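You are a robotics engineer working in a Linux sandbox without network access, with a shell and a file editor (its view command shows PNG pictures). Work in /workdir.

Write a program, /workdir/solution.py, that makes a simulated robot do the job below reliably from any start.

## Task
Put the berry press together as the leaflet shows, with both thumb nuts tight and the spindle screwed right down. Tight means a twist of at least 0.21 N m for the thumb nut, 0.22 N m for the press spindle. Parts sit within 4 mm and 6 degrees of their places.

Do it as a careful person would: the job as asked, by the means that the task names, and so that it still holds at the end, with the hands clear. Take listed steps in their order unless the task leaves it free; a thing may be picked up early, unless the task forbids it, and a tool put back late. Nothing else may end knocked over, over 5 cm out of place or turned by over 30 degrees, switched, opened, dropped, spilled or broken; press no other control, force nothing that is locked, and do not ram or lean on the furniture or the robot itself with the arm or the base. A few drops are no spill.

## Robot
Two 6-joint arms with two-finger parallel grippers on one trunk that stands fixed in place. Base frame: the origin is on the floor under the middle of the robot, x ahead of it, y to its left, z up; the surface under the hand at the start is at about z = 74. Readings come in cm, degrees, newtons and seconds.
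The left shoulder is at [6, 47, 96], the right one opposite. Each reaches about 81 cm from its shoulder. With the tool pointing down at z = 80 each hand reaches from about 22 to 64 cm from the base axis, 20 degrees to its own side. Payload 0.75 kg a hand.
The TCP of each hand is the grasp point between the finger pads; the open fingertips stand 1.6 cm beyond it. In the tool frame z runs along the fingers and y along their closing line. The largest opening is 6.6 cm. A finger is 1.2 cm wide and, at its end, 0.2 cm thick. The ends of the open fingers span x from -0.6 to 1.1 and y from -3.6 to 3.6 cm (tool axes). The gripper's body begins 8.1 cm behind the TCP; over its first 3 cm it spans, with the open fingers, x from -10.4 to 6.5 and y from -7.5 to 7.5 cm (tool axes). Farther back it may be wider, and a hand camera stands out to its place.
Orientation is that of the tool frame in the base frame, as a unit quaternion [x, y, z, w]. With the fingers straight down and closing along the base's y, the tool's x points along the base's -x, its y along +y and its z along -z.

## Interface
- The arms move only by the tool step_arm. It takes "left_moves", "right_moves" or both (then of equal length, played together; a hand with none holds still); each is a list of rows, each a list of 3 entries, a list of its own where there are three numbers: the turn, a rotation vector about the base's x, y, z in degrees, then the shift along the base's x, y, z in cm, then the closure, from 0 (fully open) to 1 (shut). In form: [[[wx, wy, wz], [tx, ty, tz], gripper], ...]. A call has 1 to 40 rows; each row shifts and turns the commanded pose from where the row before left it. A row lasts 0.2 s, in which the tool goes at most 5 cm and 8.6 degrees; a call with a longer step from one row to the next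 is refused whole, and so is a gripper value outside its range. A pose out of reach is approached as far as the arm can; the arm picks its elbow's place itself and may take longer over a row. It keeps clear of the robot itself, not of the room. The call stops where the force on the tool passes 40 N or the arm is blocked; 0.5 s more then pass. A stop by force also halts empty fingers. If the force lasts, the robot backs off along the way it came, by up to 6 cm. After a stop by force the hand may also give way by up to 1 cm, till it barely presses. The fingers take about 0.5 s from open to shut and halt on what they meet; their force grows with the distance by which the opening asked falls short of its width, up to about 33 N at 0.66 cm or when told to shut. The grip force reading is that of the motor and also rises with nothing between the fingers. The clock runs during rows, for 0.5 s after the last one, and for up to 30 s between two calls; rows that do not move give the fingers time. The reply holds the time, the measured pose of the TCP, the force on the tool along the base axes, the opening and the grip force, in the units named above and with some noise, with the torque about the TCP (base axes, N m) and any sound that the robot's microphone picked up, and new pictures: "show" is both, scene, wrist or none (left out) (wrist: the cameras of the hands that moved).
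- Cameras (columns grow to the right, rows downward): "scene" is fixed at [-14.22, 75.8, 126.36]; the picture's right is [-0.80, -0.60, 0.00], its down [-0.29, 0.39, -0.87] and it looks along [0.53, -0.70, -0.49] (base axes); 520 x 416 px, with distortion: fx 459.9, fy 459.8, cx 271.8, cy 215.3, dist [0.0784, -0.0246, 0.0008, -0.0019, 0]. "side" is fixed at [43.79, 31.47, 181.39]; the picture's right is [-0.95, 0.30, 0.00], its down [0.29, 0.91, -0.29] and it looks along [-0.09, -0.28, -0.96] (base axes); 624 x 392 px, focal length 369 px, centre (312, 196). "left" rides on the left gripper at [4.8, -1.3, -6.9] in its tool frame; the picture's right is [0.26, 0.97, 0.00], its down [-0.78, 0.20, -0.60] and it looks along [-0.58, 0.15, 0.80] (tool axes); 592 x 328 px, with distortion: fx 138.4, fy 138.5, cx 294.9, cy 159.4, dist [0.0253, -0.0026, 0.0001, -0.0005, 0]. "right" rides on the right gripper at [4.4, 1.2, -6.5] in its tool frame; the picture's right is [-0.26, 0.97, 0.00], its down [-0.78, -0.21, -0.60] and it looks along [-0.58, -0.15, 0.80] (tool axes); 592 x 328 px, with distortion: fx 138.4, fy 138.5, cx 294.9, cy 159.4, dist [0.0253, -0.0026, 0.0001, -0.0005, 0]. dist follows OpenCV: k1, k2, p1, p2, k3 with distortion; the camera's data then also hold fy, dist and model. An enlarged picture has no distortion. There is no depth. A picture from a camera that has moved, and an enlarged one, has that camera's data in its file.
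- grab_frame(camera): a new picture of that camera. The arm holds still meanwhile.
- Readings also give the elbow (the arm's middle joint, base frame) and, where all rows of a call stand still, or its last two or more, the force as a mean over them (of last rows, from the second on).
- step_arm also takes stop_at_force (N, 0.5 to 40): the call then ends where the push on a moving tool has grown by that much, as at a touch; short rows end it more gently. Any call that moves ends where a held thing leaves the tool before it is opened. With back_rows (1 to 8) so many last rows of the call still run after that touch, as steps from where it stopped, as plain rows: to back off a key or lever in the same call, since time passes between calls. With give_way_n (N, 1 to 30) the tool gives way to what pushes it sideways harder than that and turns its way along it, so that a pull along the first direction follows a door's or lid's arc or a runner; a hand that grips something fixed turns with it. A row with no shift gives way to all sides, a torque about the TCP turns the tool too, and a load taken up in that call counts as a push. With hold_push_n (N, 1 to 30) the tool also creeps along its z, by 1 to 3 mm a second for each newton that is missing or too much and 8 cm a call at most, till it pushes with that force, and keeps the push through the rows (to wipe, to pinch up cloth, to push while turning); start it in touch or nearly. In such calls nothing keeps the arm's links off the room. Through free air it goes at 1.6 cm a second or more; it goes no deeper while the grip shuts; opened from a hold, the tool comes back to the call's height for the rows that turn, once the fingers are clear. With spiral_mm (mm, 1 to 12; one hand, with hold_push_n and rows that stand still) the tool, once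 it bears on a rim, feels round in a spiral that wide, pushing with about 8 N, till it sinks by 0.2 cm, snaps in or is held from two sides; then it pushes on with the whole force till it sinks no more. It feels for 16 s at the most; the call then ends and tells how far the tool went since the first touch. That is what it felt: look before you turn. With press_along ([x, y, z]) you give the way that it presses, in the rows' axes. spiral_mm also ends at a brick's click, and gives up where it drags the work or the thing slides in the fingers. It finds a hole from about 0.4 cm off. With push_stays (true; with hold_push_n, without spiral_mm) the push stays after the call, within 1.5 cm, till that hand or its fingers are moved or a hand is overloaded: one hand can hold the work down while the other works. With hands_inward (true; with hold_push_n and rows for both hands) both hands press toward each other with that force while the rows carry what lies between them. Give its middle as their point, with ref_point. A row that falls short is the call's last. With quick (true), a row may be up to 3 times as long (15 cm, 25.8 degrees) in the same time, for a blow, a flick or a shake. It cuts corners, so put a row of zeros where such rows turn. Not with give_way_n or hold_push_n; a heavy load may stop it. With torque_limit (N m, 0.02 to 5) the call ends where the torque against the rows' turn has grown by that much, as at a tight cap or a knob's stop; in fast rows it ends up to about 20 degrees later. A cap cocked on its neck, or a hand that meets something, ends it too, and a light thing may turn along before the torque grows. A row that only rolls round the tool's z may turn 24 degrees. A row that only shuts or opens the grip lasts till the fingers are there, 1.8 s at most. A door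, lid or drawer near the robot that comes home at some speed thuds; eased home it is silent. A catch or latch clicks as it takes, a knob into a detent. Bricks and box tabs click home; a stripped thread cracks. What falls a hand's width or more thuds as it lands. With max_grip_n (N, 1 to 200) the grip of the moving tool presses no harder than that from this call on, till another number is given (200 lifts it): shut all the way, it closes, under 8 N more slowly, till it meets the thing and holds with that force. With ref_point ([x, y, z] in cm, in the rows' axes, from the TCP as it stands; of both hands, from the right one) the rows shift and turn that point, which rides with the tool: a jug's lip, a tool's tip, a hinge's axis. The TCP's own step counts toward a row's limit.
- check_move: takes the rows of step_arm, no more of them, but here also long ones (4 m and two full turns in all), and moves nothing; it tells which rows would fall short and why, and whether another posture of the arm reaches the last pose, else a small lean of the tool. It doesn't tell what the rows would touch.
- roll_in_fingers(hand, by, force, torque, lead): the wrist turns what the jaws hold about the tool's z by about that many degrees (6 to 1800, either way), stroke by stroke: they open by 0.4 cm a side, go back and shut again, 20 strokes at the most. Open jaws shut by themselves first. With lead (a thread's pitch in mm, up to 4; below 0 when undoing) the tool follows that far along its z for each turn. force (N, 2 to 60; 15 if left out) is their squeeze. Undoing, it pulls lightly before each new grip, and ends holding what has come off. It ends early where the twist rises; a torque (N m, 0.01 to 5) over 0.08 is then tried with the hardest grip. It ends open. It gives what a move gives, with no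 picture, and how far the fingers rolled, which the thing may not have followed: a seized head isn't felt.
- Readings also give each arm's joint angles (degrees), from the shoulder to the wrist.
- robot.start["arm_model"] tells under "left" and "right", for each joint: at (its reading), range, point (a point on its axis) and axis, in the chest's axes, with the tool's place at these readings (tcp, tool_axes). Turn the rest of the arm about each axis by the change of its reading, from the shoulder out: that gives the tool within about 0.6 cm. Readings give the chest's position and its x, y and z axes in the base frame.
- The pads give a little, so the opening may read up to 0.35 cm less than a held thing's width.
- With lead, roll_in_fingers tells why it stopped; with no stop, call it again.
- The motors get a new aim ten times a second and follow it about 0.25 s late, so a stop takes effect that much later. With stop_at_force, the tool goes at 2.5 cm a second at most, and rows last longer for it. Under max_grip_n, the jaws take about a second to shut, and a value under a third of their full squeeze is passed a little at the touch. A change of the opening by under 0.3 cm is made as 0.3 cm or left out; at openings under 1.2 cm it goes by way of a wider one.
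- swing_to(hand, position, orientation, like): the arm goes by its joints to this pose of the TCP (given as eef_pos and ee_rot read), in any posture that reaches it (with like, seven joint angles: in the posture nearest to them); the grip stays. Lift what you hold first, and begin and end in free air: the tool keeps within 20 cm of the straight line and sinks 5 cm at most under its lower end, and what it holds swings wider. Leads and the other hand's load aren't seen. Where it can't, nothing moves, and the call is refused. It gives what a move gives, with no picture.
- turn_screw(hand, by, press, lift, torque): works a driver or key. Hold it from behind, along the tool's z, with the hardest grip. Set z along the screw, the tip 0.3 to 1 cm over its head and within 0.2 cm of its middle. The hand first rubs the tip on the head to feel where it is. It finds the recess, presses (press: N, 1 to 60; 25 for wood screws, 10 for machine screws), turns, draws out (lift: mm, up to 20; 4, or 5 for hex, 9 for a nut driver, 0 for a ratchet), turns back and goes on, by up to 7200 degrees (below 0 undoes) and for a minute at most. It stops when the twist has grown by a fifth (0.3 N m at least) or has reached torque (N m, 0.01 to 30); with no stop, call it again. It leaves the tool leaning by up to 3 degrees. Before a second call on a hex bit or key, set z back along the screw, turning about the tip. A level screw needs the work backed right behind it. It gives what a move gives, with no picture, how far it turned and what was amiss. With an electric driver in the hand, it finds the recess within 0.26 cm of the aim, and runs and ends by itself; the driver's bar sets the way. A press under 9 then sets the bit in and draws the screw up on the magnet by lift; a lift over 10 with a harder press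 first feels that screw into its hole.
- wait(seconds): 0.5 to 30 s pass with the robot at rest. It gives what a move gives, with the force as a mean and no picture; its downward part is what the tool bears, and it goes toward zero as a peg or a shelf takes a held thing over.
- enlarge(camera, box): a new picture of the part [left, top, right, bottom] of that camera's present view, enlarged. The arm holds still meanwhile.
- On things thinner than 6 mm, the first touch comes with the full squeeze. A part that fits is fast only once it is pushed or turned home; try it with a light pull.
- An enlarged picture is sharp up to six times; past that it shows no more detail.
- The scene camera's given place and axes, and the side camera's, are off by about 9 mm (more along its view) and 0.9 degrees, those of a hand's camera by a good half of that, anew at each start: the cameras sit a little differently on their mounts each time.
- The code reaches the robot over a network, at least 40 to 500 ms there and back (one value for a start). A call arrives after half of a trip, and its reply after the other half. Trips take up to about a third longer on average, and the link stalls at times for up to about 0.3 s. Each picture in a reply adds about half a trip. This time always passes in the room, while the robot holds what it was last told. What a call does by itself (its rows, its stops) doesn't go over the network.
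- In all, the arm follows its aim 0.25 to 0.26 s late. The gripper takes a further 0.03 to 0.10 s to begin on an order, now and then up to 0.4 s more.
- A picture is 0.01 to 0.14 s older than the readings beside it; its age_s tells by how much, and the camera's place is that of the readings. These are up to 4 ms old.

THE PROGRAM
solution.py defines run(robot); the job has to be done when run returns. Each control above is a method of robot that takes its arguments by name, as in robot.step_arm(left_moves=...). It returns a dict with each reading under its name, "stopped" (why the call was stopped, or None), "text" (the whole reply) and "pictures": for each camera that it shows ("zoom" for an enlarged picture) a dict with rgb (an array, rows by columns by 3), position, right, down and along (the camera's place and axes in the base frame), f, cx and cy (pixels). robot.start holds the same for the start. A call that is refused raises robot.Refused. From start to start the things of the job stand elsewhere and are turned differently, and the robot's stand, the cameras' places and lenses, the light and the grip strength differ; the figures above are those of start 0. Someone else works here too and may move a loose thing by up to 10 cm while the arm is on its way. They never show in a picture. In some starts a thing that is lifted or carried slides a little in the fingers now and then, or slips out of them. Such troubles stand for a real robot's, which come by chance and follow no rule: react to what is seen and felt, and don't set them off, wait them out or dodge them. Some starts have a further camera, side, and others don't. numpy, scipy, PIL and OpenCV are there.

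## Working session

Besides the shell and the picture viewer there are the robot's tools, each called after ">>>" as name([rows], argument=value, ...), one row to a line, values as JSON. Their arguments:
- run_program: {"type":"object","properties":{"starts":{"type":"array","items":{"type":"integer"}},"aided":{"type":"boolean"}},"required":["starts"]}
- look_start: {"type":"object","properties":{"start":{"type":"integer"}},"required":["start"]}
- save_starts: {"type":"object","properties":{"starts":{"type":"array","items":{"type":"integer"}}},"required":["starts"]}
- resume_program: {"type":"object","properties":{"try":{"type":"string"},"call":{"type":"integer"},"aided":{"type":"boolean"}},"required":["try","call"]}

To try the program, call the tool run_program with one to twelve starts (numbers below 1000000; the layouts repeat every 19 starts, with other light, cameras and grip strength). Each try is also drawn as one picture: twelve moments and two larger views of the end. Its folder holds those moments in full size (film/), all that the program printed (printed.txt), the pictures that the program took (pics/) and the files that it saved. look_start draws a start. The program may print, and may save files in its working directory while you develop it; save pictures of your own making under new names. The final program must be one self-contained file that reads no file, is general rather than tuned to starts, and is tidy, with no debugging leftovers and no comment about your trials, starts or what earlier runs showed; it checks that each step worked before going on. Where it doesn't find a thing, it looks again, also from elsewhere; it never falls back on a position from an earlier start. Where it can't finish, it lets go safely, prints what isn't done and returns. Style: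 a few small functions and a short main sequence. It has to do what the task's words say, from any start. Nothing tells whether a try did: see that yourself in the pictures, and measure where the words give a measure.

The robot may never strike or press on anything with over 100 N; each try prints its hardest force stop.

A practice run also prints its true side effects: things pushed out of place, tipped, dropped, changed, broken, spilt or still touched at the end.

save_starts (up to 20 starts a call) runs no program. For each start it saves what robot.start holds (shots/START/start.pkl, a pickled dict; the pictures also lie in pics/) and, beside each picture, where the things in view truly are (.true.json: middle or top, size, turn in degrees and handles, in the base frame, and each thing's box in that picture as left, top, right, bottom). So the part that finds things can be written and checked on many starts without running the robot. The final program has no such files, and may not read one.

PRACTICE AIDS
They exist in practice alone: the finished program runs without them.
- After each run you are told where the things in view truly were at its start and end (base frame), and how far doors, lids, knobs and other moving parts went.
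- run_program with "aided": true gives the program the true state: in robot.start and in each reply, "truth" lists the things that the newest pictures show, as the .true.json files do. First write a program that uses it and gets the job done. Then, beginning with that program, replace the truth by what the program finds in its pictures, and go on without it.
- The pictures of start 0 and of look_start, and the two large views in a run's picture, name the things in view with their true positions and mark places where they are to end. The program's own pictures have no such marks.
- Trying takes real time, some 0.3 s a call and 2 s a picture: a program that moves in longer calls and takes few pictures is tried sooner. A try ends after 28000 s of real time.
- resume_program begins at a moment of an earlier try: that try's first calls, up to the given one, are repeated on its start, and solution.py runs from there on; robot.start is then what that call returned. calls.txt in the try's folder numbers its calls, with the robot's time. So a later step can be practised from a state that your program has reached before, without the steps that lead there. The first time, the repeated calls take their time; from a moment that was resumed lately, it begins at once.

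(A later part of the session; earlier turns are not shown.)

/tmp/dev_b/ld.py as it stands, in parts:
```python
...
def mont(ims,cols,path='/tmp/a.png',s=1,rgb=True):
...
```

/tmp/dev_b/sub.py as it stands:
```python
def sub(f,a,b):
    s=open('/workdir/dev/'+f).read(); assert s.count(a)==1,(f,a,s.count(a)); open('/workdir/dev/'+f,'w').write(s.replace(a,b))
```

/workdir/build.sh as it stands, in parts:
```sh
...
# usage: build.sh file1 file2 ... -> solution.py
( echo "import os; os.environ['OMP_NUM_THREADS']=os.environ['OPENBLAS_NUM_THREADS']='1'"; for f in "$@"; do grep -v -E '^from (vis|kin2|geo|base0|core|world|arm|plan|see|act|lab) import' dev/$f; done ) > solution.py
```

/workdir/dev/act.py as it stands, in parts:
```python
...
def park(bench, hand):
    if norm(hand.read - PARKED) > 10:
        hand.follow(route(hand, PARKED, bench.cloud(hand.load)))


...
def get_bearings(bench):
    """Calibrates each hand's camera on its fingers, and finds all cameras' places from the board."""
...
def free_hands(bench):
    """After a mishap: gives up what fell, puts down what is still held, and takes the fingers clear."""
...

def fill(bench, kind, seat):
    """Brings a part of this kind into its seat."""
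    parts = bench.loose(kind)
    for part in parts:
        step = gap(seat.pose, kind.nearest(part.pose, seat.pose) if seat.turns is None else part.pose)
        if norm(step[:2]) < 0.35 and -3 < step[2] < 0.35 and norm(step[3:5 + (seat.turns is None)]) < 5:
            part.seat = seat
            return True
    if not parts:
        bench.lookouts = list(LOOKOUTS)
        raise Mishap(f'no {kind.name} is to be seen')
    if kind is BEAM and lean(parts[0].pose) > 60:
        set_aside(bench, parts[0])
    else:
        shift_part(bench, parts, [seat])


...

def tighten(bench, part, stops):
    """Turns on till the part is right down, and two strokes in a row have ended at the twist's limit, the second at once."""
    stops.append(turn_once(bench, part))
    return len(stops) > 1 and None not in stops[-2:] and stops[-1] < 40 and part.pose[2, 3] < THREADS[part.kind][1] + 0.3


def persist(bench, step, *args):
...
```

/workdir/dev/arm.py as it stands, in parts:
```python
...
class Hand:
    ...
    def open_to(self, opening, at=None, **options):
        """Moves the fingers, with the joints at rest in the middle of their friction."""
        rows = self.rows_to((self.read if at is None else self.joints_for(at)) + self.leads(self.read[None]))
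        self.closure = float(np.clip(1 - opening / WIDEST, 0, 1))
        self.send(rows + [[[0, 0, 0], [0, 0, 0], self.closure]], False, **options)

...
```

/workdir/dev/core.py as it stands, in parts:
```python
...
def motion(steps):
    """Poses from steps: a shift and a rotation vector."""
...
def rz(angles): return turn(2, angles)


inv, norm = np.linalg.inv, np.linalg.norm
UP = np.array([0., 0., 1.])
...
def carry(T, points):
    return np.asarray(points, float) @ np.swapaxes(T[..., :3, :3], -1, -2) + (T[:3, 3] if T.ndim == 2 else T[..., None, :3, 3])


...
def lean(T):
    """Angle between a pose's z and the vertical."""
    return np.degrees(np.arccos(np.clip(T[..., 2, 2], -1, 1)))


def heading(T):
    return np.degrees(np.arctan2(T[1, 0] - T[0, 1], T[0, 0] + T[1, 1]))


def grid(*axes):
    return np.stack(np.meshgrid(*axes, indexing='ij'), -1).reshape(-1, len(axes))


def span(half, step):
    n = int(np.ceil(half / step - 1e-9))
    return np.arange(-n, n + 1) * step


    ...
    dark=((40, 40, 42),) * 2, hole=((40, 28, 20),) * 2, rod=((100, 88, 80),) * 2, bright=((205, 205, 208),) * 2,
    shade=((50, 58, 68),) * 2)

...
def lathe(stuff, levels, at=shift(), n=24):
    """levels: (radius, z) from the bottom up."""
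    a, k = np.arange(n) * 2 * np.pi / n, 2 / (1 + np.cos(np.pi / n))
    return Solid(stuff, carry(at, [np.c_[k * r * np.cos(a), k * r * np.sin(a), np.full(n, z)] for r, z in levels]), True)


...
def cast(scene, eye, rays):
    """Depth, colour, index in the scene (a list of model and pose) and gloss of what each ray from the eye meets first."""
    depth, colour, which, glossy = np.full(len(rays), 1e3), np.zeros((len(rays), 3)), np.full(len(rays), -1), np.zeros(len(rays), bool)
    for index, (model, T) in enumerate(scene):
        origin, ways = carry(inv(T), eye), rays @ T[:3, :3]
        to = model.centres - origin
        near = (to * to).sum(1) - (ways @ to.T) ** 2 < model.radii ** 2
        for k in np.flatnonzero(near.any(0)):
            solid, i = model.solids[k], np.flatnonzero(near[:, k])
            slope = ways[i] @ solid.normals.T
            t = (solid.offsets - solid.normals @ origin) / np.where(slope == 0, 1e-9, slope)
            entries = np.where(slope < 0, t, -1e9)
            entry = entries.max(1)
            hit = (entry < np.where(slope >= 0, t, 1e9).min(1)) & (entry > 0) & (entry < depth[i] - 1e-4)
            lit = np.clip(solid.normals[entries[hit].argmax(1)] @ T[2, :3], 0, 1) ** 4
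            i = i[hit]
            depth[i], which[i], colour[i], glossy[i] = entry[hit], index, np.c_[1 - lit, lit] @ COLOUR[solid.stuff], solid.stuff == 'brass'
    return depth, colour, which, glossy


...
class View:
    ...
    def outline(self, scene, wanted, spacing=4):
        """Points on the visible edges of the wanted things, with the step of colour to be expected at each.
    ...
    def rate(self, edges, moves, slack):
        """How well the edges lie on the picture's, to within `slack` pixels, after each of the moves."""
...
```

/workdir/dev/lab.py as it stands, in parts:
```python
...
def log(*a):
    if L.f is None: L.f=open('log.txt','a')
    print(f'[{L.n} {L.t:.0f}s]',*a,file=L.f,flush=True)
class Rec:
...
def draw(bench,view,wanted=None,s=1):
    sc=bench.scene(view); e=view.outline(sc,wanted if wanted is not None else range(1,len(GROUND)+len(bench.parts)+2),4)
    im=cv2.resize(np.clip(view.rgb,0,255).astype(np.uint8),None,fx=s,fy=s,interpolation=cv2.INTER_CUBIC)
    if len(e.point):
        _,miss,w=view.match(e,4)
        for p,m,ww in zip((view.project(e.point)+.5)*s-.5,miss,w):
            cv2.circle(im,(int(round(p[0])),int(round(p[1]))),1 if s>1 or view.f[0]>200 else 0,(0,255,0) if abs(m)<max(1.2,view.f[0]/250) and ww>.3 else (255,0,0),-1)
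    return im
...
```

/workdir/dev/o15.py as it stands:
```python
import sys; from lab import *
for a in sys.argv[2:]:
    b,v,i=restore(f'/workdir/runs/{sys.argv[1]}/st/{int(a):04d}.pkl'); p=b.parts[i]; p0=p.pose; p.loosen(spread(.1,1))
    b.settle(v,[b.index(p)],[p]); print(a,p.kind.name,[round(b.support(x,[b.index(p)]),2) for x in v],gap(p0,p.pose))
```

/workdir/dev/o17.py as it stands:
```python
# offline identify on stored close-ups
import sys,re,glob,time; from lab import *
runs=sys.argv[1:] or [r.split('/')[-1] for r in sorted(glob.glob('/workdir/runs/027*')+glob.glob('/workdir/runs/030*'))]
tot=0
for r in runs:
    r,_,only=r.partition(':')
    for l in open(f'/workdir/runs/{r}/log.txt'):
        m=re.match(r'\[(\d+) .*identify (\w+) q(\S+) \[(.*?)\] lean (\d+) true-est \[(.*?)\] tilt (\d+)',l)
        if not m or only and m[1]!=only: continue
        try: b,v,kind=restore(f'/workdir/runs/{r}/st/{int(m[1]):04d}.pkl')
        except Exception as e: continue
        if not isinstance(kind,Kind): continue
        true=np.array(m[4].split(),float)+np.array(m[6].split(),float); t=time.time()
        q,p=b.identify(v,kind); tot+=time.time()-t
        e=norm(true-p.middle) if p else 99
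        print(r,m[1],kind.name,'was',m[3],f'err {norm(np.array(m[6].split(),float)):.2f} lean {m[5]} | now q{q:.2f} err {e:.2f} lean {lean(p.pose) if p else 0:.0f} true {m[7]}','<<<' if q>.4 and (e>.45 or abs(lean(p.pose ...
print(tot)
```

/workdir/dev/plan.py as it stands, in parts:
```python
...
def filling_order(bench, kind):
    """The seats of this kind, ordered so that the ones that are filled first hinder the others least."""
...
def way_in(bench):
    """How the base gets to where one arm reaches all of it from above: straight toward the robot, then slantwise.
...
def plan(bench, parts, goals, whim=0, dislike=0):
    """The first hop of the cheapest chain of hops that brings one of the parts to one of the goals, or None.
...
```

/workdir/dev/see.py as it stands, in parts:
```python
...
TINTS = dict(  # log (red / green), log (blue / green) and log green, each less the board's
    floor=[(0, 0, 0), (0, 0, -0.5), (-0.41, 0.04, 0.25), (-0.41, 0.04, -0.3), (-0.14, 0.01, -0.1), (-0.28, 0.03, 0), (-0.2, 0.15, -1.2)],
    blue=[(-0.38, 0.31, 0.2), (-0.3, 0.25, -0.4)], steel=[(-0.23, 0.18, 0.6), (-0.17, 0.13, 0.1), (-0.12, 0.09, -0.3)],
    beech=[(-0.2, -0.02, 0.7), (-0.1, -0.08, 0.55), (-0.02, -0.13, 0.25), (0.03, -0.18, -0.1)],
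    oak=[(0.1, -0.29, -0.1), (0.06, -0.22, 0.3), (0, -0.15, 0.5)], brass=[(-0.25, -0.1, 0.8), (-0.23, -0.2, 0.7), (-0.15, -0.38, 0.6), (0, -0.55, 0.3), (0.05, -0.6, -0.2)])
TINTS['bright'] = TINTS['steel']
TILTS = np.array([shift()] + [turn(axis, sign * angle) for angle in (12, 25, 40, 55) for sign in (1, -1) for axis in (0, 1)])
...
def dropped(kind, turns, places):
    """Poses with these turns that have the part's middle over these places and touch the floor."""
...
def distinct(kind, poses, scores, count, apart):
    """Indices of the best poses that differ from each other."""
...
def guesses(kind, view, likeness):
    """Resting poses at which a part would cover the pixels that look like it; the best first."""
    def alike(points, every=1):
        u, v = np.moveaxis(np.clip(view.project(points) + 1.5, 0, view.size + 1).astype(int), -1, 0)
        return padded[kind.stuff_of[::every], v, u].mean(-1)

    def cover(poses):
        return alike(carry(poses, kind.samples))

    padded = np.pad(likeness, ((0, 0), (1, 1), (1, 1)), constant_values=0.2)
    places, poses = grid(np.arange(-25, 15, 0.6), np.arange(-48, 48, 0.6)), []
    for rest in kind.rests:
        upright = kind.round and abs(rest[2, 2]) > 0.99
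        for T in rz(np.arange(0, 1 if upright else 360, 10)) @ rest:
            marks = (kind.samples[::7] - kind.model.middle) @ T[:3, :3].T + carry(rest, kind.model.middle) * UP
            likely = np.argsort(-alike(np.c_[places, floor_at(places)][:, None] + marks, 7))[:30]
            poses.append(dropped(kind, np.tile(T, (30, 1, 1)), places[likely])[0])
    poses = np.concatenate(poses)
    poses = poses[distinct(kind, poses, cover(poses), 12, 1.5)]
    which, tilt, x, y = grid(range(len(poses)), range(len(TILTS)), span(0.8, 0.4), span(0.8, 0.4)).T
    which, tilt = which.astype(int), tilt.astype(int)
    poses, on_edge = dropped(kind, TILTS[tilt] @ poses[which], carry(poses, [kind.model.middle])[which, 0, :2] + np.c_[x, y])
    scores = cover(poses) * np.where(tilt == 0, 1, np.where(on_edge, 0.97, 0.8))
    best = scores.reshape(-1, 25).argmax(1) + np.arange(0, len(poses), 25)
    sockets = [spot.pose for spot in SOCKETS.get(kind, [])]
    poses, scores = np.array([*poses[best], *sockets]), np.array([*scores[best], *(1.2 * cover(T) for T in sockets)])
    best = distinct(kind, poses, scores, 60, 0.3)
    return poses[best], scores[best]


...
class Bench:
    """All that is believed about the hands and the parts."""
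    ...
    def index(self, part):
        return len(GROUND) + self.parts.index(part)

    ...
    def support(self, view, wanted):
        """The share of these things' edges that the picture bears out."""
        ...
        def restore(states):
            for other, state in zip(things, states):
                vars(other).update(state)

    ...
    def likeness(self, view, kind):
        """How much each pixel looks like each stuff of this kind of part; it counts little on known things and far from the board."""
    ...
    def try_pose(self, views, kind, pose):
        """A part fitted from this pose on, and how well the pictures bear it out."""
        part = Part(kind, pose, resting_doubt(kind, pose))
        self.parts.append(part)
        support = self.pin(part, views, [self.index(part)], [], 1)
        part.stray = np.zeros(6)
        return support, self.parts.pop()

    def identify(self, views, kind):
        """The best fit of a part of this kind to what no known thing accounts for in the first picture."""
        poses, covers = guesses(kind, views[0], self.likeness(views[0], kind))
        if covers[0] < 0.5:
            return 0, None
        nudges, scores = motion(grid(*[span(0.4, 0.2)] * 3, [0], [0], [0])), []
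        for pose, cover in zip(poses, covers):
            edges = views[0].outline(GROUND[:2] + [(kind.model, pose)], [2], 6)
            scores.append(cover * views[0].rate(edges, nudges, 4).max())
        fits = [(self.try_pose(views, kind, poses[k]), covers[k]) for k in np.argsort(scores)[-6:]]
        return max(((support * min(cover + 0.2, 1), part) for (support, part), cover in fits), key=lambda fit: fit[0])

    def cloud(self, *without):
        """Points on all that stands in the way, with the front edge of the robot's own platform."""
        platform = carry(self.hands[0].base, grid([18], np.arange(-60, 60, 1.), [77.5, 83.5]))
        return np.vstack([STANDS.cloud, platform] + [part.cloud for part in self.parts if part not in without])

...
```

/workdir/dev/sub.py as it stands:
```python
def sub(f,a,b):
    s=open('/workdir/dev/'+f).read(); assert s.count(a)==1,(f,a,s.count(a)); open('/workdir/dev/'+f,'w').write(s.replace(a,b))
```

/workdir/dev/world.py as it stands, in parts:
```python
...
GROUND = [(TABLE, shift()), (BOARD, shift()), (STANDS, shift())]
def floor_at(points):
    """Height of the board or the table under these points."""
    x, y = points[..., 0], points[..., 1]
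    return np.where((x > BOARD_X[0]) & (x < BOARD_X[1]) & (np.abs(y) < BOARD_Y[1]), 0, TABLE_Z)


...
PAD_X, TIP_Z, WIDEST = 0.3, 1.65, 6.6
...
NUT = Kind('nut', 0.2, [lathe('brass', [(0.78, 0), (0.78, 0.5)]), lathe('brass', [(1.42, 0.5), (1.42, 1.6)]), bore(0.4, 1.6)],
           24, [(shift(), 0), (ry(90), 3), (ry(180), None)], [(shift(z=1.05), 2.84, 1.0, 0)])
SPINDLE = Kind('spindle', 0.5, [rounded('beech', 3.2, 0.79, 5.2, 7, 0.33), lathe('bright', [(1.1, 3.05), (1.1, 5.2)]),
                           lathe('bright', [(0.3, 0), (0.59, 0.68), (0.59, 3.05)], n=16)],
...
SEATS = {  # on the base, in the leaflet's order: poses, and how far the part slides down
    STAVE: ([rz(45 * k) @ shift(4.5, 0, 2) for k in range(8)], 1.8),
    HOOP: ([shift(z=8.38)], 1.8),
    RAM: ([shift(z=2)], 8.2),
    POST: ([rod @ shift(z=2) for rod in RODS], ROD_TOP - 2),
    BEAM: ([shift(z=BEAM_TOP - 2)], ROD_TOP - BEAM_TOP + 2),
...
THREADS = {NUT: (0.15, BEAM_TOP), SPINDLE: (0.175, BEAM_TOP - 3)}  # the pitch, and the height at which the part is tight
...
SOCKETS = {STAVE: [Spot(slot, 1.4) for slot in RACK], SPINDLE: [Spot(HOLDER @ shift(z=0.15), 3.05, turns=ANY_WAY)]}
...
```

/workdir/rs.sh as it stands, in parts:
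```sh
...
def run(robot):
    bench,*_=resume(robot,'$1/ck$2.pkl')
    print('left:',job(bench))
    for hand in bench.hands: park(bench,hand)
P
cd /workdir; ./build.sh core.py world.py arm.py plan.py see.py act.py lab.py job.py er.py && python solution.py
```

View /tmp/a.png

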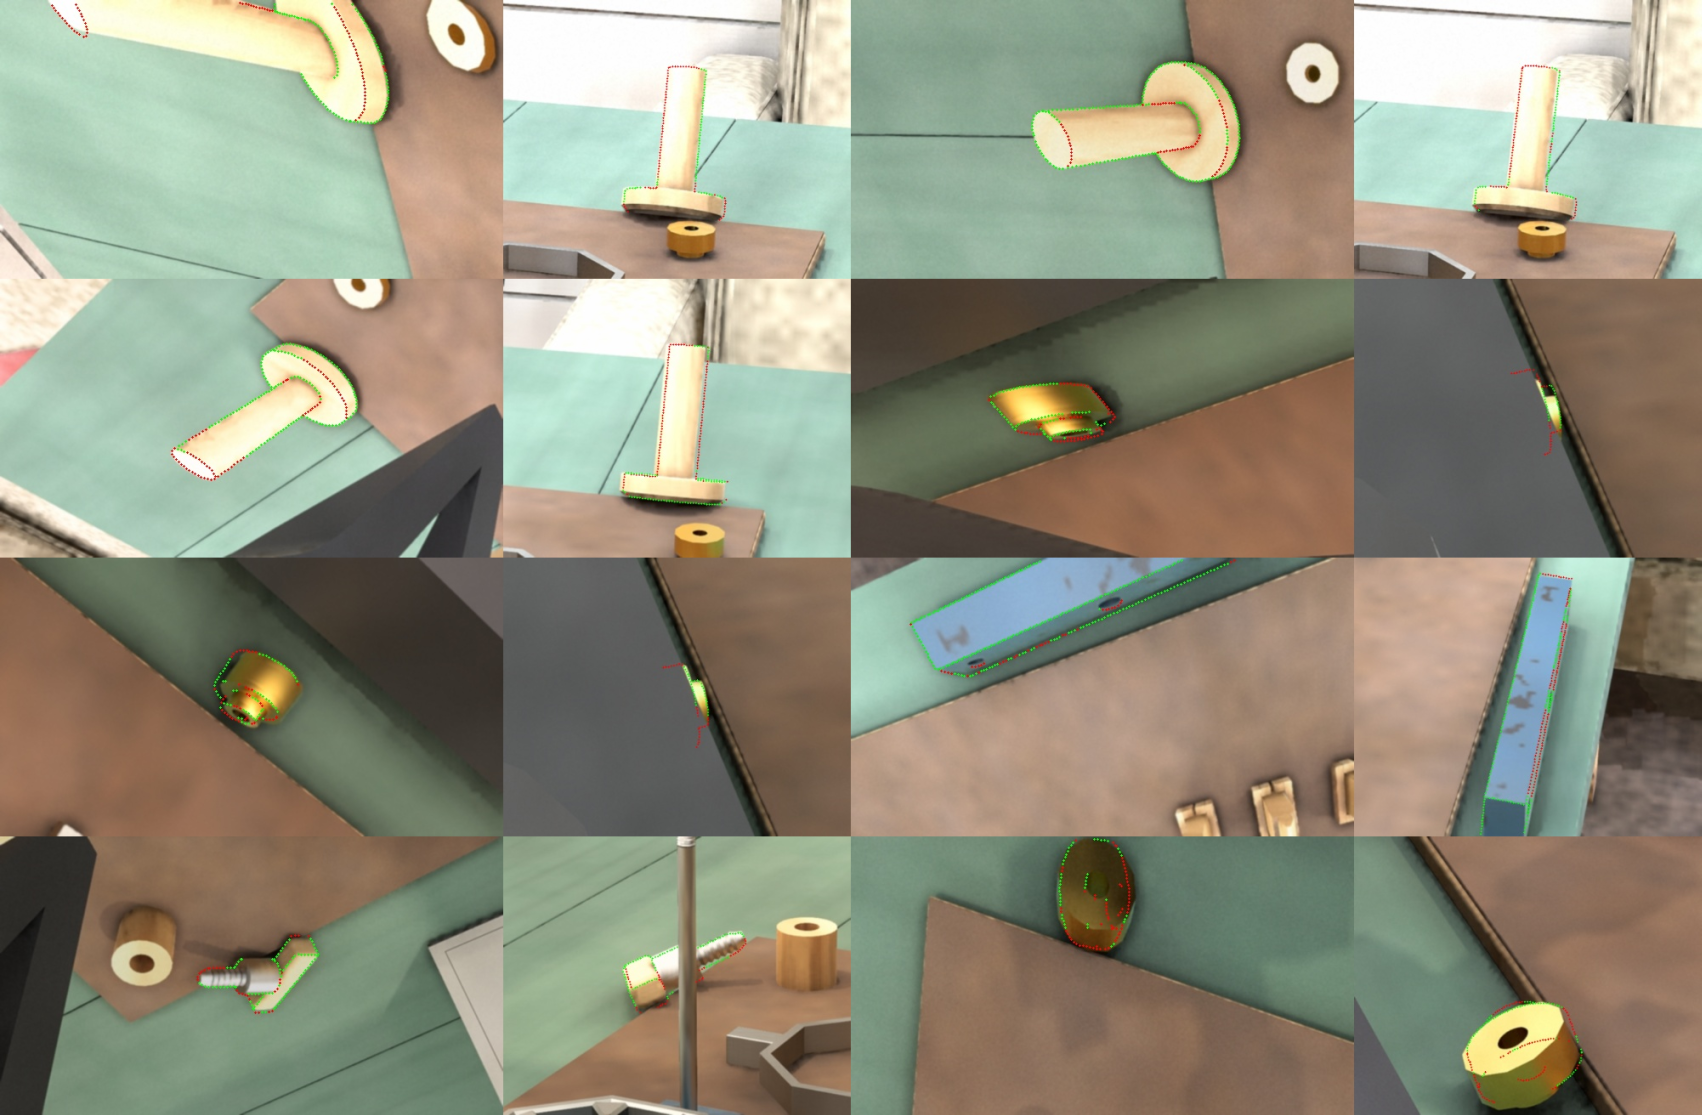

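```bash
cd /workdir/dev; python - <<'P'
from sub import sub
sub('see.py',"""    for rest in kind.rests:
        upright = kind.round and abs(rest[2, 2]) > 0.99
        for T in rz(np.arange(0, 1 if upright else 360, 10)) @ rest:
            marks = (kind.samples[::7] - kind.model.middle) @ T[:3, :3].T + carry(rest, kind.model.middle) * UP
            likely = np.argsort(-alike(np.c_[places, floor_at(places)][:, None] + marks, 7))[:30]
            poses.append(dropped(kind, np.tile(T, (30, 1, 1)), places[likely])[0])
    poses = np.concatenate(poses)
    poses = poses[distinct(kind, poses, cover(poses), 12, 1.5)]
    which, tilt, x, y = grid(range(len(poses)), range(len(TILTS)), span(0.8, 0.4), span(0.8, 0.4)).T
    which, tilt = which.astype(int), tilt.astype(int)
    poses, on_edge = dropped(kind, TILTS[tilt] @ poses[which], carry(poses, [kind.model.middle])[which, 0, :2] + np.c_[x, y])
    scores = cover(poses) * np.where(tilt == 0, 1, np.where(on_edge, 0.97, 0.8))
    best = scores.reshape(-1, 25).argmax(1) + np.arange(0, len(poses), 25)
    sockets = [spot.pose for spot in SOCKETS.get(kind, [])]
    poses, scores = np.array([*poses[best], *sockets]), np.array([*scores[best], *(1.2 * cover(T) for T in sockets)])
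    best = distinct(kind, poses, scores, 60, 0.3)
    return poses[best], scores[best]
""","""    for rest in kind.rests:
        poses = []
        for T in rz(np.arange(0, 1 if kind.round and abs(rest[2, 2]) > 0.99 else 360, 10)) @ rest:
            marks = (kind.samples[::7] - kind.model.middle) @ T[:3, :3].T + carry(rest, kind.model.middle) * UP
            likely = np.argsort(-alike(np.c_[places, floor_at(places)][:, None] + marks, 7))[:30]
            poses.append(dropped(kind, np.tile(T, (30, 1, 1)), places[likely])[0])
        poses = np.concatenate(poses)
        poses = poses[distinct(kind, poses, cover(poses), 12 // len(kind.rests) + 2, 1.5)]
        which, tilt, x, y = grid(range(len(poses)), range(len(TILTS)), span(0.8, 0.4), span(0.8, 0.4)).T
        which, tilt = which.astype(int), tilt.astype(int)
        poses, on_edge = dropped(kind, TILTS[tilt] @ poses[which], carry(poses, [kind.model.middle])[which, 0, :2] + np.c_[x, y])
        scores = cover(poses) * np.where(tilt == 0, 1, np.where(on_edge, 0.97, 0.8))
        best = scores.reshape(-1, 25).argmax(1) + np.arange(0, len(poses), 25)
        found += [(scores[k], poses[k]) for k in best[distinct(kind, poses[best], scores[best], 72 // len(kind.rests), 0.3)]]
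    for spot in SOCKETS.get(kind, []):
        found += [(1.3 * cover(T), T) for T in spot.pose @ (kind.turns if spot.turns is None else spot.turns)]
    return [(score, pose) for score, pose in found if score > 0.45]
""")
sub('see.py',"places, poses = grid(np.arange(-25, 15, 0.6), np.arange(-48, 48, 0.6)), []","places, found = grid(np.arange(-25, 15, 0.6), np.arange(-48, 48, 0.6)), []")
sub('see.py','"""Resting poses at which a part would cover the pixels that look like it; the best first."""','"""Resting poses at which a part would cover pixels that look like it, each with the share of such pixels."""')
sub('see.py',"""        poses, covers = guesses(kind, views[0], self.likeness(views[0], kind))
        if covers[0] < 0.5:
            return 0, None
        nudges, scores = motion(grid(*[span(0.4, 0.2)] * 3, [0], [0], [0])), []
        for pose, cover in zip(poses, covers):
            edges = views[0].outline(GROUND[:2] + [(kind.model, pose)], [2], 6)
            scores.append(cover * views[0].rate(edges, nudges, 4).max())
        fits = [(self.try_pose(views, kind, poses[k]), covers[k]) for k in np.argsort(scores)[-6:]]
        return max(((support * min(cover + 0.2, 1), part) for (support, part), cover in fits), key=lambda fit: fit[0])
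""","""        def promise(guess):
            cover, pose = guess
            return cover * views[0].rate(views[0].outline(GROUND + [(kind.model, pose)], [len(GROUND)], 6), nudges, 4).max()

        nudges = motion(grid(*[span(0.4, 0.2)] * 3, [0], [0], [0]))
        best = sorted(guesses(kind, views[0], self.likeness(views[0], kind)), key=promise)[-8:]
        fits = [(cover, *self.try_pose(views, kind, pose)) for cover, pose in best]
        return max(((support * min(cover + 0.2, 1), part) for cover, support, part in fits), key=lambda fit: fit[0], default=(0, None))
""")
sub('see.py','''        """A part fitted from this pose on, and how well the pictures bear it out."""''','''        """A part fitted from this pose on, and how well the pictures bear it out; less if it would be sunk into the floor."""''')
sub('see.py',"""        part.stray = np.zeros(6)
        return support, self.parts.pop()""","""        part.stray, sunk = np.zeros(6), np.sort(floor_at(part.cloud) - part.cloud[:, 2])[-3]
        return support * np.clip(1.3 - sunk, 0, 1), self.parts.pop()""")
P
python o17.py | awk '{ if ($0 ~ /<<</ || $4=="was" && (substr($12,2)+0 < $5-0.04 || substr($12,2)+0 > $5+0.04) || NF==1) print }'
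```

```text
027_start1 27 ram was 0.25 err 4.66 lean 131 | now q0.56 err 0.05 lean 0 true 0 
027_start1 38 spindle was 0.60 err 0.07 lean 90 | now q0.74 err 0.07 lean 89 true 90 
027_start1 42 nut was 0.34 err 0.46 lean 117 | now q0.58 err 0.10 lean 22 true 22 
027_start14 31 nut was 0.41 err 0.34 lean 11 | now q0.41 err 0.26 lean 12 true 0 <<<
027_start14 38 spindle was 0.42 err 0.22 lean 113 | now q0.46 err 0.07 lean 111 true 112 
027_start17 23 beam was 0.48 err 0.16 lean 87 | now q0.53 err 0.16 lean 87 true 90 
027_start17 25 nut was 0.49 err 0.24 lean 53 | now q0.53 err 0.48 lean 57 true 52 <<<
027_start17 34 spindle was 0.19 err 6.49 lean 74 | now q0.25 err 0.39 lean 4 true 0 
027_start6 23 beam was 0.60 err 0.79 lean 88 | now q0.80 err 0.05 lean 0 true 0 
027_start6 27 nut was 0.66 err 1.10 lean 1 | now q0.66 err 1.10 lean 1 true 0 <<<
027_start6 29 nut was 0.41 err 0.23 lean 69 | now q0.48 err 0.56 lean 25 true 25 <<<
027_start6 34 spindle was 0.12 err 7.94 lean 92 | now q0.27 err 0.14 lean 1 true 0 
030_start1 27 ram was 0.23 err 4.70 lean 135 | now q0.57 err 0.06 lean 0 true 0 
030_start1 38 spindle was 0.59 err 0.07 lean 90 | now q0.74 err 0.06 lean 89 true 90 
030_start14 38 spindle was 0.42 err 0.26 lean 113 | now q0.46 err 0.27 lean 113 true 112 
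030_start2 36 spindle was 0.48 err 0.07 lean 89 | now q0.57 err 0.06 lean 90 true 90 
030_start3 34 spindle was 0.44 err 0.07 lean 90 | now q0.52 err 0.07 lean 89 true 90 
030_start3 835 beam was 0.60 err 0.40 lean 8 | now q0.60 err 0.40 lean 8 true 172 <<<
030_start4 36 ram was 0.35 err 3.39 lean 94 | now q0.67 err 0.16 lean 1 true 0 
030_start9 34 spindle was 0.46 err 0.18 lean 91 | now q0.61 err 0.16 lean 90 true 90 
107.97284054756165
```

```bash
cd /workdir/dev; cat > o18.py <<'P'
import sys; from lab import *; from ld import mont
ims=[]
for a in sys.argv[1:]:
    r,n=a.split(':'); b,v,kind=restore(f'/workdir/runs/{r}/st/{int(n):04d}.pkl')
    g=guesses(kind,v[0],b.likeness(v[0],kind)); print('covers',sorted([round(float(c),2) for c,_ in g])[::-1][:10],[round(float(c),2) for c,T in g if lean(T)<1])
    q,p=b.identify(v,kind); b.parts.append(p); print(q,p.pose[:3,3],heading(p.pose),[b.support(x,[b.index(p)]) for x in v])
    ims.append(np.hstack([cv2.resize(x,(x.shape[1]*500//x.shape[0],500)) for x in (draw(b,x,[b.index(p),2],2) for x in v)]))
mont(ims,1)
P
python o18.py 027_start17:34 027_start6:34
```

```text
covers [0.62, 0.62, 0.61, 0.61, 0.6, 0.6, 0.6, 0.6, 0.6, 0.6] [0.58, 0.59, 0.47, 0.47, 0.54, 0.54, 0.51, 0.46]
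0.2736201943024036 [  5.44 -33.32   0.15] 91.67247898448278 [0.34195409368851837, 0.34729412645323604]
covers [0.61, 0.61, 0.6, 0.6, 0.6, 0.6, 0.6, 0.6, 0.6, 0.6] [0.52, 0.59, 0.59, 0.61, 0.56, 0.5, 0.45, 0.47, 0.5, 0.53, 0.56, 0.55, 0.52, 0.5, 0.46]
0.27401664241548446 [  4.95 -33.12   0.23] 89.24491207794496 [0.3532638242301475, 0.33654561650516096]
```

View /tmp/a.png

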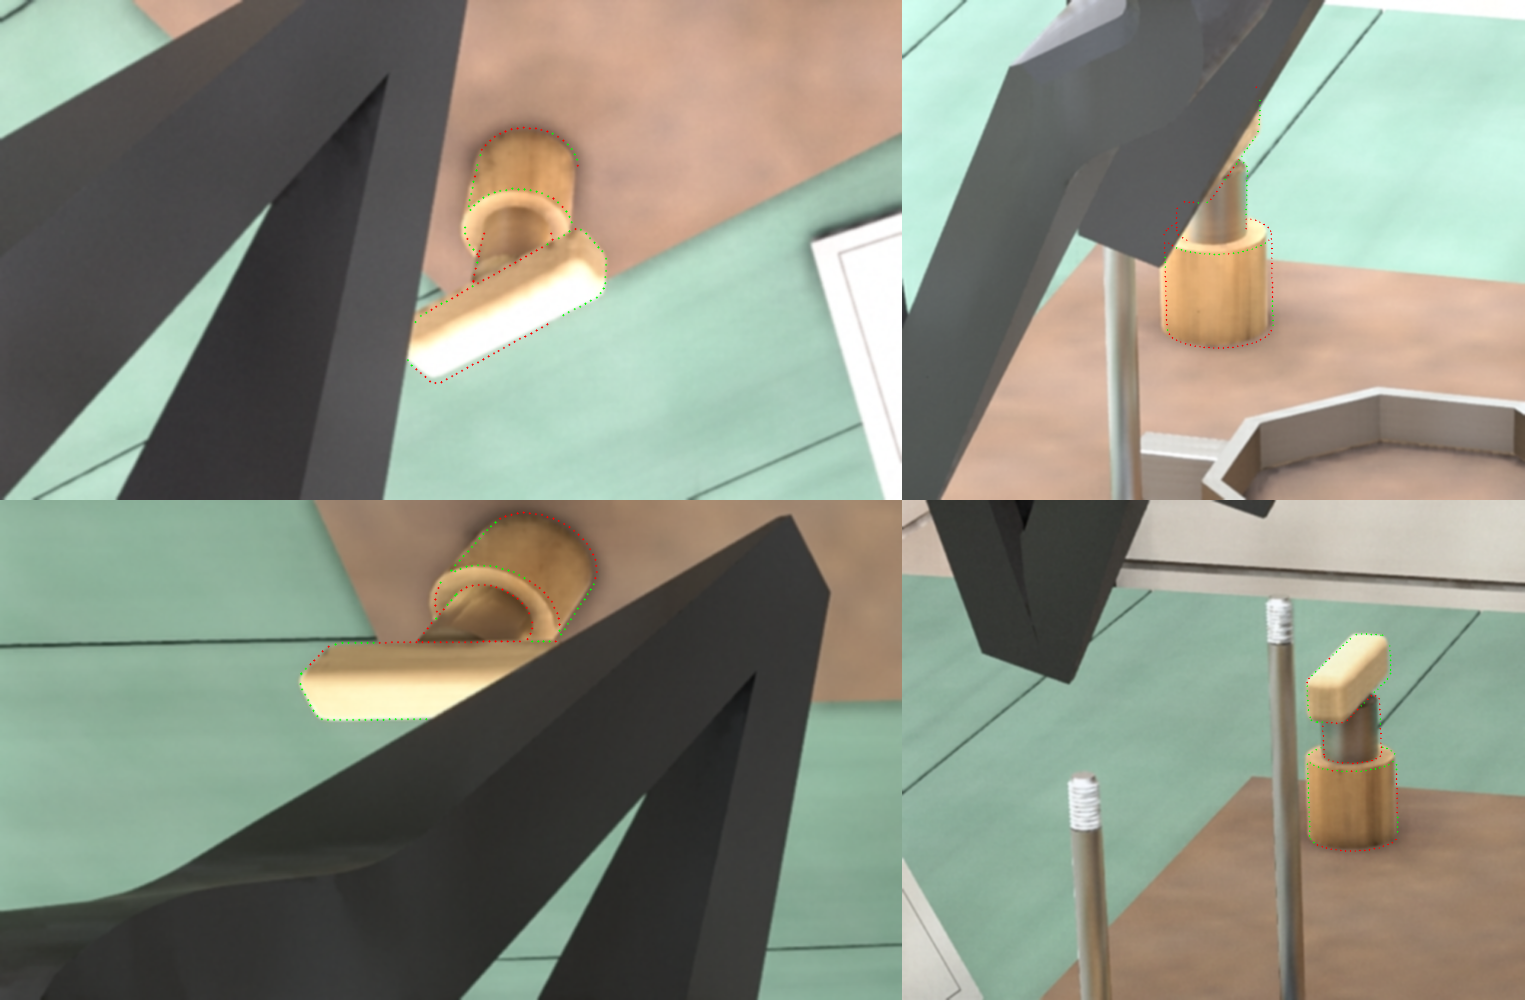

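```bash
cd /workdir/dev; N=$(grep -E "look .* spindle" ../runs/033_start1/log.txt | sed 's/^\[\([0-9]*\).*/\1/' | head -12 | tr '\n' ' '); python o15.py 033_start1 $N | cut -c1-60 > /tmp/x1; python - <<'P'
from sub import sub
sub('core.py',"solid.stuff == 'brass'","solid.stuff in ('brass', 'mirror')")
sub('core.py',"shade=((50, 58, 68),) * 2)","mirror=((205, 195, 185),) * 2, shade=((50, 58, 68),) * 2)")
sub('world.py',"lathe('bright', [(1.1, 3.05), (1.1, 5.2)])","lathe('mirror', [(1.1, 3.05), (1.1, 5.2)])")
sub('see.py',"TINTS['bright'] = TINTS['steel']","TINTS['bright'] = TINTS['mirror'] = TINTS['steel']")
sub('see.py',"1.3 * cover(T)","1.6 * cover(T)")
P
python o15.py 033_start1 $N | cut -c1-60 > /tmp/x2; paste /tmp/x1 /tmp/x2;  python o18.py 027_start17:34 027_start6:34 030_start1:38 030_start14:38 030_start2:36 030_start3:34 030_start9:34| grep -v covers
```

```text
631 spindle [0.78, 0.88, 0.82] [ 0.01 -0.   -0.02  0.18 -0.0	631 spindle [0.77, 0.82, 0.73] [ 0.01 -0.   -0.02  0.16 -0.0
639 spindle [0.65, 0.85, 0.53] [-0.01  0.01  0.   -0.05  0.0	639 spindle [0.71, 0.82, 0.61] [ 0.01 -0.01 -0.07  0.59 -0.2
643 spindle [0.69, 0.85, 0.7] [-0.    0.   -0.01  0.06 -0.02	643 spindle [0.74, 0.81, 0.68] [-0.   -0.   -0.01  0.11  0.0
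649 spindle [0.71, 0.84, 0.83] [-0.    0.    0.   -0.12 -0.1	649 spindle [0.75, 0.8, 0.71] [ 0.01 -0.01  0.01 -0.13 -0.02
654 spindle [0.72, 0.83, 0.82] [-0.    0.   -0.01  0.01 -0.1	654 spindle [0.72, 0.8, 0.75] [-0.    0.    0.   -0.07 -0.06
658 spindle [0.72, 0.82, 0.77] [-0.    0.   -0.    0.01 -0.0	658 spindle [0.68, 0.72, 0.7] [-0.    0.    0.02 -0.14  0.05
666 spindle [0.56, 0.72, 0.61] [-0.   -0.    0.   -0.01  0. 	666 spindle [0.54, 0.63, 0.51] [ 0.03 -0.   -0.04  0.22 -0.3
671 spindle [0.68, 0.78, 0.72] [ 0.01  0.   -0.01  0.08  0. 	671 spindle [0.63, 0.64, 0.68] [ 0.01  0.   -0.01  0.12  0. 
677 spindle [0.73, 0.82, 0.86] [ 0.01  0.   -0.01  0.07  0.0	677 spindle [0.67, 0.71, 0.77] [ 0.01  0.   -0.01  0.13  0.0
682 spindle [0.71, 0.81, 0.86] [ 0.01 -0.   -0.01  0.05  0.0	682 spindle [0.67, 0.73, 0.77] [ 0.01  0.   -0.01  0.09  0.0
687 spindle [0.67, 0.78, 0.82] [ 0.   -0.   -0.    0.02  0.0	687 spindle [0.55, 0.54, 0.74] [-0.   -0.01 -0.    0.11  0.0
696 spindle [0.32, 0.51, 0.63] [-0.01 -0.01 -0.   -0.11  0.1	696 spindle [0.2, 0.38, 0.56] [ 0.07  0.07 -0.04  0.59 -0.77
0.3960449202172052 [  5.42 -33.44   0.11] 91.15602025527502 [0.4444382996206974, 0.4063230987695303]
0.5919790526898789 [  5.15 -33.11   0.2 ] 89.8531314015045 [0.5458280443999944, 0.7307477648757864]
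0.6766114776432042 [  0.05 -34.96   1.06] 160.7254390566386 [0.6806679257156574, 0.6725550295707509]
0.41318698624895145 [  8.26 -31.44   2.54] 134.24482725381918 [0.4829279062054174, 0.4931945090420804]
0.5249580064443778 [  3.7  -30.23   1.02] 89.53019546978526 [0.7684756228295903, 0.3765635338990091]
0.585324142445241 [ 13.44 -30.02   1.12] -113.62926585120229 [0.6306374375285055, 0.5418757112112383]
0.6048375162622476 [  0.94 -33.89   1.06] 149.50187522071968 [0.7464102835170127, 0.4314831073788619]
```

```bash
cd /workdir/dev; cat > main.py <<'P'
from act import *


# ------------------------------------------------------------------ the job

def steps(bench):
    """What is to be done, in the leaflet's order: each step's name, function and arguments."""
    yield 'clearing the way for the base', make_room
    for stop in way_in(bench)[0]:
        yield 'drawing the base within reach', slide_base, stop, 1.2
    for kind in SEATS:
        for seat in filling_order(bench, kind):
            yield f'fitting a {kind.name}', fill, kind, seat
            if kind in THREADS:
                yield f'tightening a {kind.name}', tighten, seat, []
    yield 'pushing the base back to its place', slide_base, np.zeros(2), 4


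def withdraw(bench):
    """Puts down whatever is held, and takes both hands away."""
    for _ in range(4):
        try:
            free_hands(bench)
            for hand in bench.hands:
                park(bench, hand)
            return
        except Mishap as mishap:
            print('While withdrawing:', mishap)
    for hand in bench.hands:
        hand.open_to(WIDEST)


def run(robot):
    bench = Bench(robot)
    get_bearings(bench)
    failed = next((name for name, *step in steps(bench) if not persist(bench, *step)), None)
    withdraw(bench)
    print(f'Not done: {failed}, and all that comes after it.' if failed else 'The press is put together.')
P
cat > job.py <<'P'
def job(bench,fresh=True):
    begun=any(p.seat for p in bench.parts); moved=norm(bench.base.pose[:2,3])>1
    for name,step,*a in steps(bench):
        if not fresh:
            if step is make_room and (begun or moved) or name.startswith('drawing') and begun: continue
            if step is fill and any(p.seat is a[1] for p in bench.parts): continue
            if step is tighten and a[0].rise<1 and sum(p.kind is NUT and bool(p.seat) for p in bench.parts)==2 and all(p.pose[2,3]<15.15 for p in bench.parts if p.kind is NUT): continue
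        if step is fill and a[0].name==UNTIL: return 'until'
        if not persist(bench,step,*a): return name
P
cat > e8.py <<'P'
UNTIL=None
@guarded
def run(robot):
    bench=Bench(Rec(robot)); get_bearings(bench)
    print('left:',job(bench))
    withdraw(bench)
    import resource; log('RSS',resource.getrusage(0).ru_maxrss//1024)
P
python - <<'P'
from sub import sub
sub('act.py',"""def tighten(bench, part, stops):
    \"\"\"Turns on till the part is right down, and two strokes in a row have ended at the twist's limit, the second at once.\"\"\"
""","""def tighten(bench, seat, stops):
    \"\"\"Turns on till the part is right down, and two strokes in a row have ended at the twist's limit, the second at once.\"\"\"
    part = next((part for part in bench.parts if part.seat is seat), None)
    if not part:
        fill(bench, seat.kind, seat)
        return False
""")
P
grep -n "Spot(" *.py | grep -v -E "^(o|t|e)[0-9]|offl"
```

```text
plan.py:79:                spots.append(Spot(shift(*place) @ rz(yaw) @ rest, cost=cost))
plan.py:142:        add(Spot(levelled(kind, part.pose), part.depth_in(SOCKETS.get(kind, []) + goals), np.inf), bench.cloud(part))
plan.py:161:        return Hop(part, bench.hands[h], grasp, kind.widths[g], Spot(part.pose, spots[source].rise), spots[to], put @ kind.grasps[g] @ inv(grasp))
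plan.py:181:    hop = plan(bench, [base], [Spot(shift(*unit(way) * min(norm(way), 5)) @ base.pose)], dislike=dislike)
plan.py:201:                options.append((worth, len(options), 15 * steps, Hop(part, hand, inv(pose) @ tools[first], kind.widths[g], Spot(part.pose), None, None)))
see.py:136:        self.seats = {kind: [Spot(place, rise, on=self.base, turns=ANY_WAY if kind is SPINDLE else None) for place in places] for kind, (places, rise) in SEATS.items()}
world.py:185:SOCKETS = {STAVE: [Spot(slot, 1.4) for slot in RACK], SPINDLE: [Spot(HOLDER @ shift(z=0.15), 3.05, turns=ANY_WAY)]}
```

```bash
cd /workdir/dev; python - <<'P'
from sub import sub
sub('act.py',"def tighten(bench, seat, stops):","def tighten(bench, kind, seat, stops):")
sub('act.py',"fill(bench, seat.kind, seat)","fill(bench, kind, seat)")
sub('act.py',"part.pose[2, 3] < THREADS[part.kind][1] + 0.3","part.pose[2, 3] < THREADS[kind][1] + 0.3")
sub('main.py',"tighten, seat, []","tighten, kind, seat, []")
sub('job.py',"a[0].rise<1 and","a[0] is NUT and")
sub('lab.py',"from act import *","from main import *")
P
cd ..; sed -i 's/|act|lab) import/|act|lab|main) import/' build.sh; sed -i "s/act.py lab.py job.py/act.py main.py lab.py job.py/; s/job(bench))/job(bench,False))/; s/for hand in bench.hands: park(bench,hand)/withdraw(bench)/" rs.sh; cat > full.sh <<'P'
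#!/bin/bash
cd /workdir; ./build.sh core.py world.py arm.py plan.py see.py act.py main.py lab.py job.py e8.py && python solution.py && echo built
P
chmod +x full.sh; ./full.sh; cd dev; cat offl2.py; /usr/bin/time -v python offl2.py 17 5 2>&1 | grep -E "Maximum res|Elapsed|^[0-9 ]" | cut -c1-200 | head -50
```

```text
built
import os; os.environ['OMP_NUM_THREADS']=os.environ['OPENBLAS_NUM_THREADS']='1'
from offl import *
from see import *
class Fake:
    def __init__(s,n): s.start=pickle.load(open(f'/workdir/shots/{n}/start.pkl','rb'))
def parts_of(s):
    out=[Part(BASE,shift(),0)]
    for t in truth(s):
        k=KIND[t['name']]; c=np.array(t['centre'])-[*B[s],75.2]; R=rz(t['yaw']+(90 if k in(HOOP,BEAM) else 0))
        if k is SPINDLE and t['tilt']: R=R@rx(t['tilt'])
        elif t['tilt']: R=(rx(t['tilt']*-np.sign(c[1])) if abs(c[1])>38 else ry(-t['tilt']))@R
        out.append(Part(k,shift(*c)@R@shift(*-k.model.middle),0))
    return out
def bench_of(s):
    b=Bench.__new__(Bench); base=shift(-B[s][0],-B[s][1],-75.2); b.hands=[Hand(Fake(s),h,base) for h in('left','right')]; b.parts=parts_of(s); b.base=b.parts[0]
    b.seats={kind: [Spot(place, rise, on=b.base, turns=ANY_WAY if kind is SPINDLE else None) for place in places] for kind, (places, rise) in SEATS.items()}
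    return b
def tell(hop):
    if hop is None: return ' NONE'
    part=hop.part; u,v=part.pose@hop.grasp,(hop.spot.pose@hop.turn)@hop.grasp; q=hop.hand.joints_for(v)
    return f" {hop.hand.side[0].upper()}{hop.width*10:.0f}/{180-lean(u):.0f}"+(f">{180-lean(v):.0f}" if abs(lean(u)-lean(v))>3 else '')+(f"e{q[2]:.0f}" if q[2]<33 else '')+(f"p{q[4]:.0f}" if q[4]<25 else '')
if __name__=='__main__':
 only=[a for a in sys.argv[1:] if not a.isdigit()]
 for s in (int(a) for a in sys.argv[1:] if a.isdigit()):
    t0=time.time(); b=bench_of(s); stops,blockers,way=way_in(b); line=f'{s} {B[s]} {stops[0]} {stops[1]}'
    for p in blockers:
        hop=plan(b,[p],free_places(b,p.kind,p.kind.parks[0][0] if lean(p.pose)<60 or p.kind is not BEAM else BEAM.grounded(ry(45)),np.vstack([b.cloud(p),np.c_[way,np.ones(len(way))]]),0)); line+=' '+p.kind.name+tell(hop)
        if hop: p.pose=hop.spot.pose@hop.turn
    def slide(place,within):
        t=''
        for _ in range(6):
            if norm(place-b.base.pose[:2,3])<within: break
            hop,w=plan_slide(b,place); t+=tell(hop)+f'{w[:2]}'
            if not hop: break
            for p in b.riders(b.base): p.pose=shift(*w)@p.pose
        return t
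    line+=' BASE'+slide(stops[0],1)+slide(stops[1],1)
    for kind,seats in b.seats.items():
        if not only or kind.name in only:
          line+=f' {kind.name.upper()}:'
          for seat in filling_order(b,kind):
            for n in range(5):
              parts=b.loose(kind); goals=[seat]
              if kind is BEAM and lean(parts[0].pose)>60: goals=free_places(b,BEAM,BEAM.grounded(ry(45)),b.cloud(*parts),0)
              hop=plan(b,parts,goals); line+=tell(hop)
              if hop is None: break
              part=hop.part; part.pose=(hop.spot.pose@hop.turn)
              if hop.spot is seat: part.seat=hop.spot; line+=f'#{seats.index(hop.spot)}'; break
              elif hop.spot in goals: part.pose=shift(*part.middle[:2])@rz(np.degrees(np.arctan2(-part.pose[0,1],part.pose[1,1])))
        for x,p in zip([x for x in seats if not any(p.seat is x for p in b.parts)],b.loose(kind)): p.seat,p.pose=x,x.pose
    line+=' BACK'+slide(np.zeros(2),4)
    print(line,f'{time.time()-t0:.0f}s',flush=True)
```

```bash
cd /workdir/dev; python - <<'P'
import sys,resource,runpy
sys.argv=['offl2.py','17','5']
runpy.run_path('offl2.py',run_name='__main__')
print(resource.getrusage(0).ru_maxrss//1024,'MB')
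P
cp -r /workdir/dev /workdir/dev_bak_0330
```

```text
17 (55, 2) [-9.  0.] [-14.   5.] beam L20/2>45 BASE L9/21[-5. -0.] L6/15[-4. -0.] L6/7[-3.5  3.5] L6/7[-1.5  1.5] STAVE: L25/8#7 L8/0#6 L25/0#1 L8/0#2 L14/8#0 L14/8#3 L14/8#5 L14/7#4 HOOP: R14/22e31#0 RAM: R24/9>30#0 POST: L24/22#1 L24/15#0 BEAM: L32/45>0#0 NUT: R28/15#1 R28/0>52p24#0 SPINDLE: R15/30#0 BACK L0/38[ 3.3 -3.7] L0/22[ 4.1 -2.9] R0/22[4.1 2.9] 11s
5 (40, 2) [-0.  0.] [-2.5  2.5] BASE L6/7[-2.5  2.5] STAVE: L25/0#2 L14/7#1 L25/8#6 L14/15#7 L14/0#0 L14/15#3 L14/8#5 L14/15#4 HOOP: R14/7#0 RAM: R24/22#0 POST: L24/22#1 L24/0#0 BEAM: L32/0#0 NUT: R28/0#1 R28/30 R28/45#0 SPINDLE: R22/15>75#0 BACK 14s
131 MB
```

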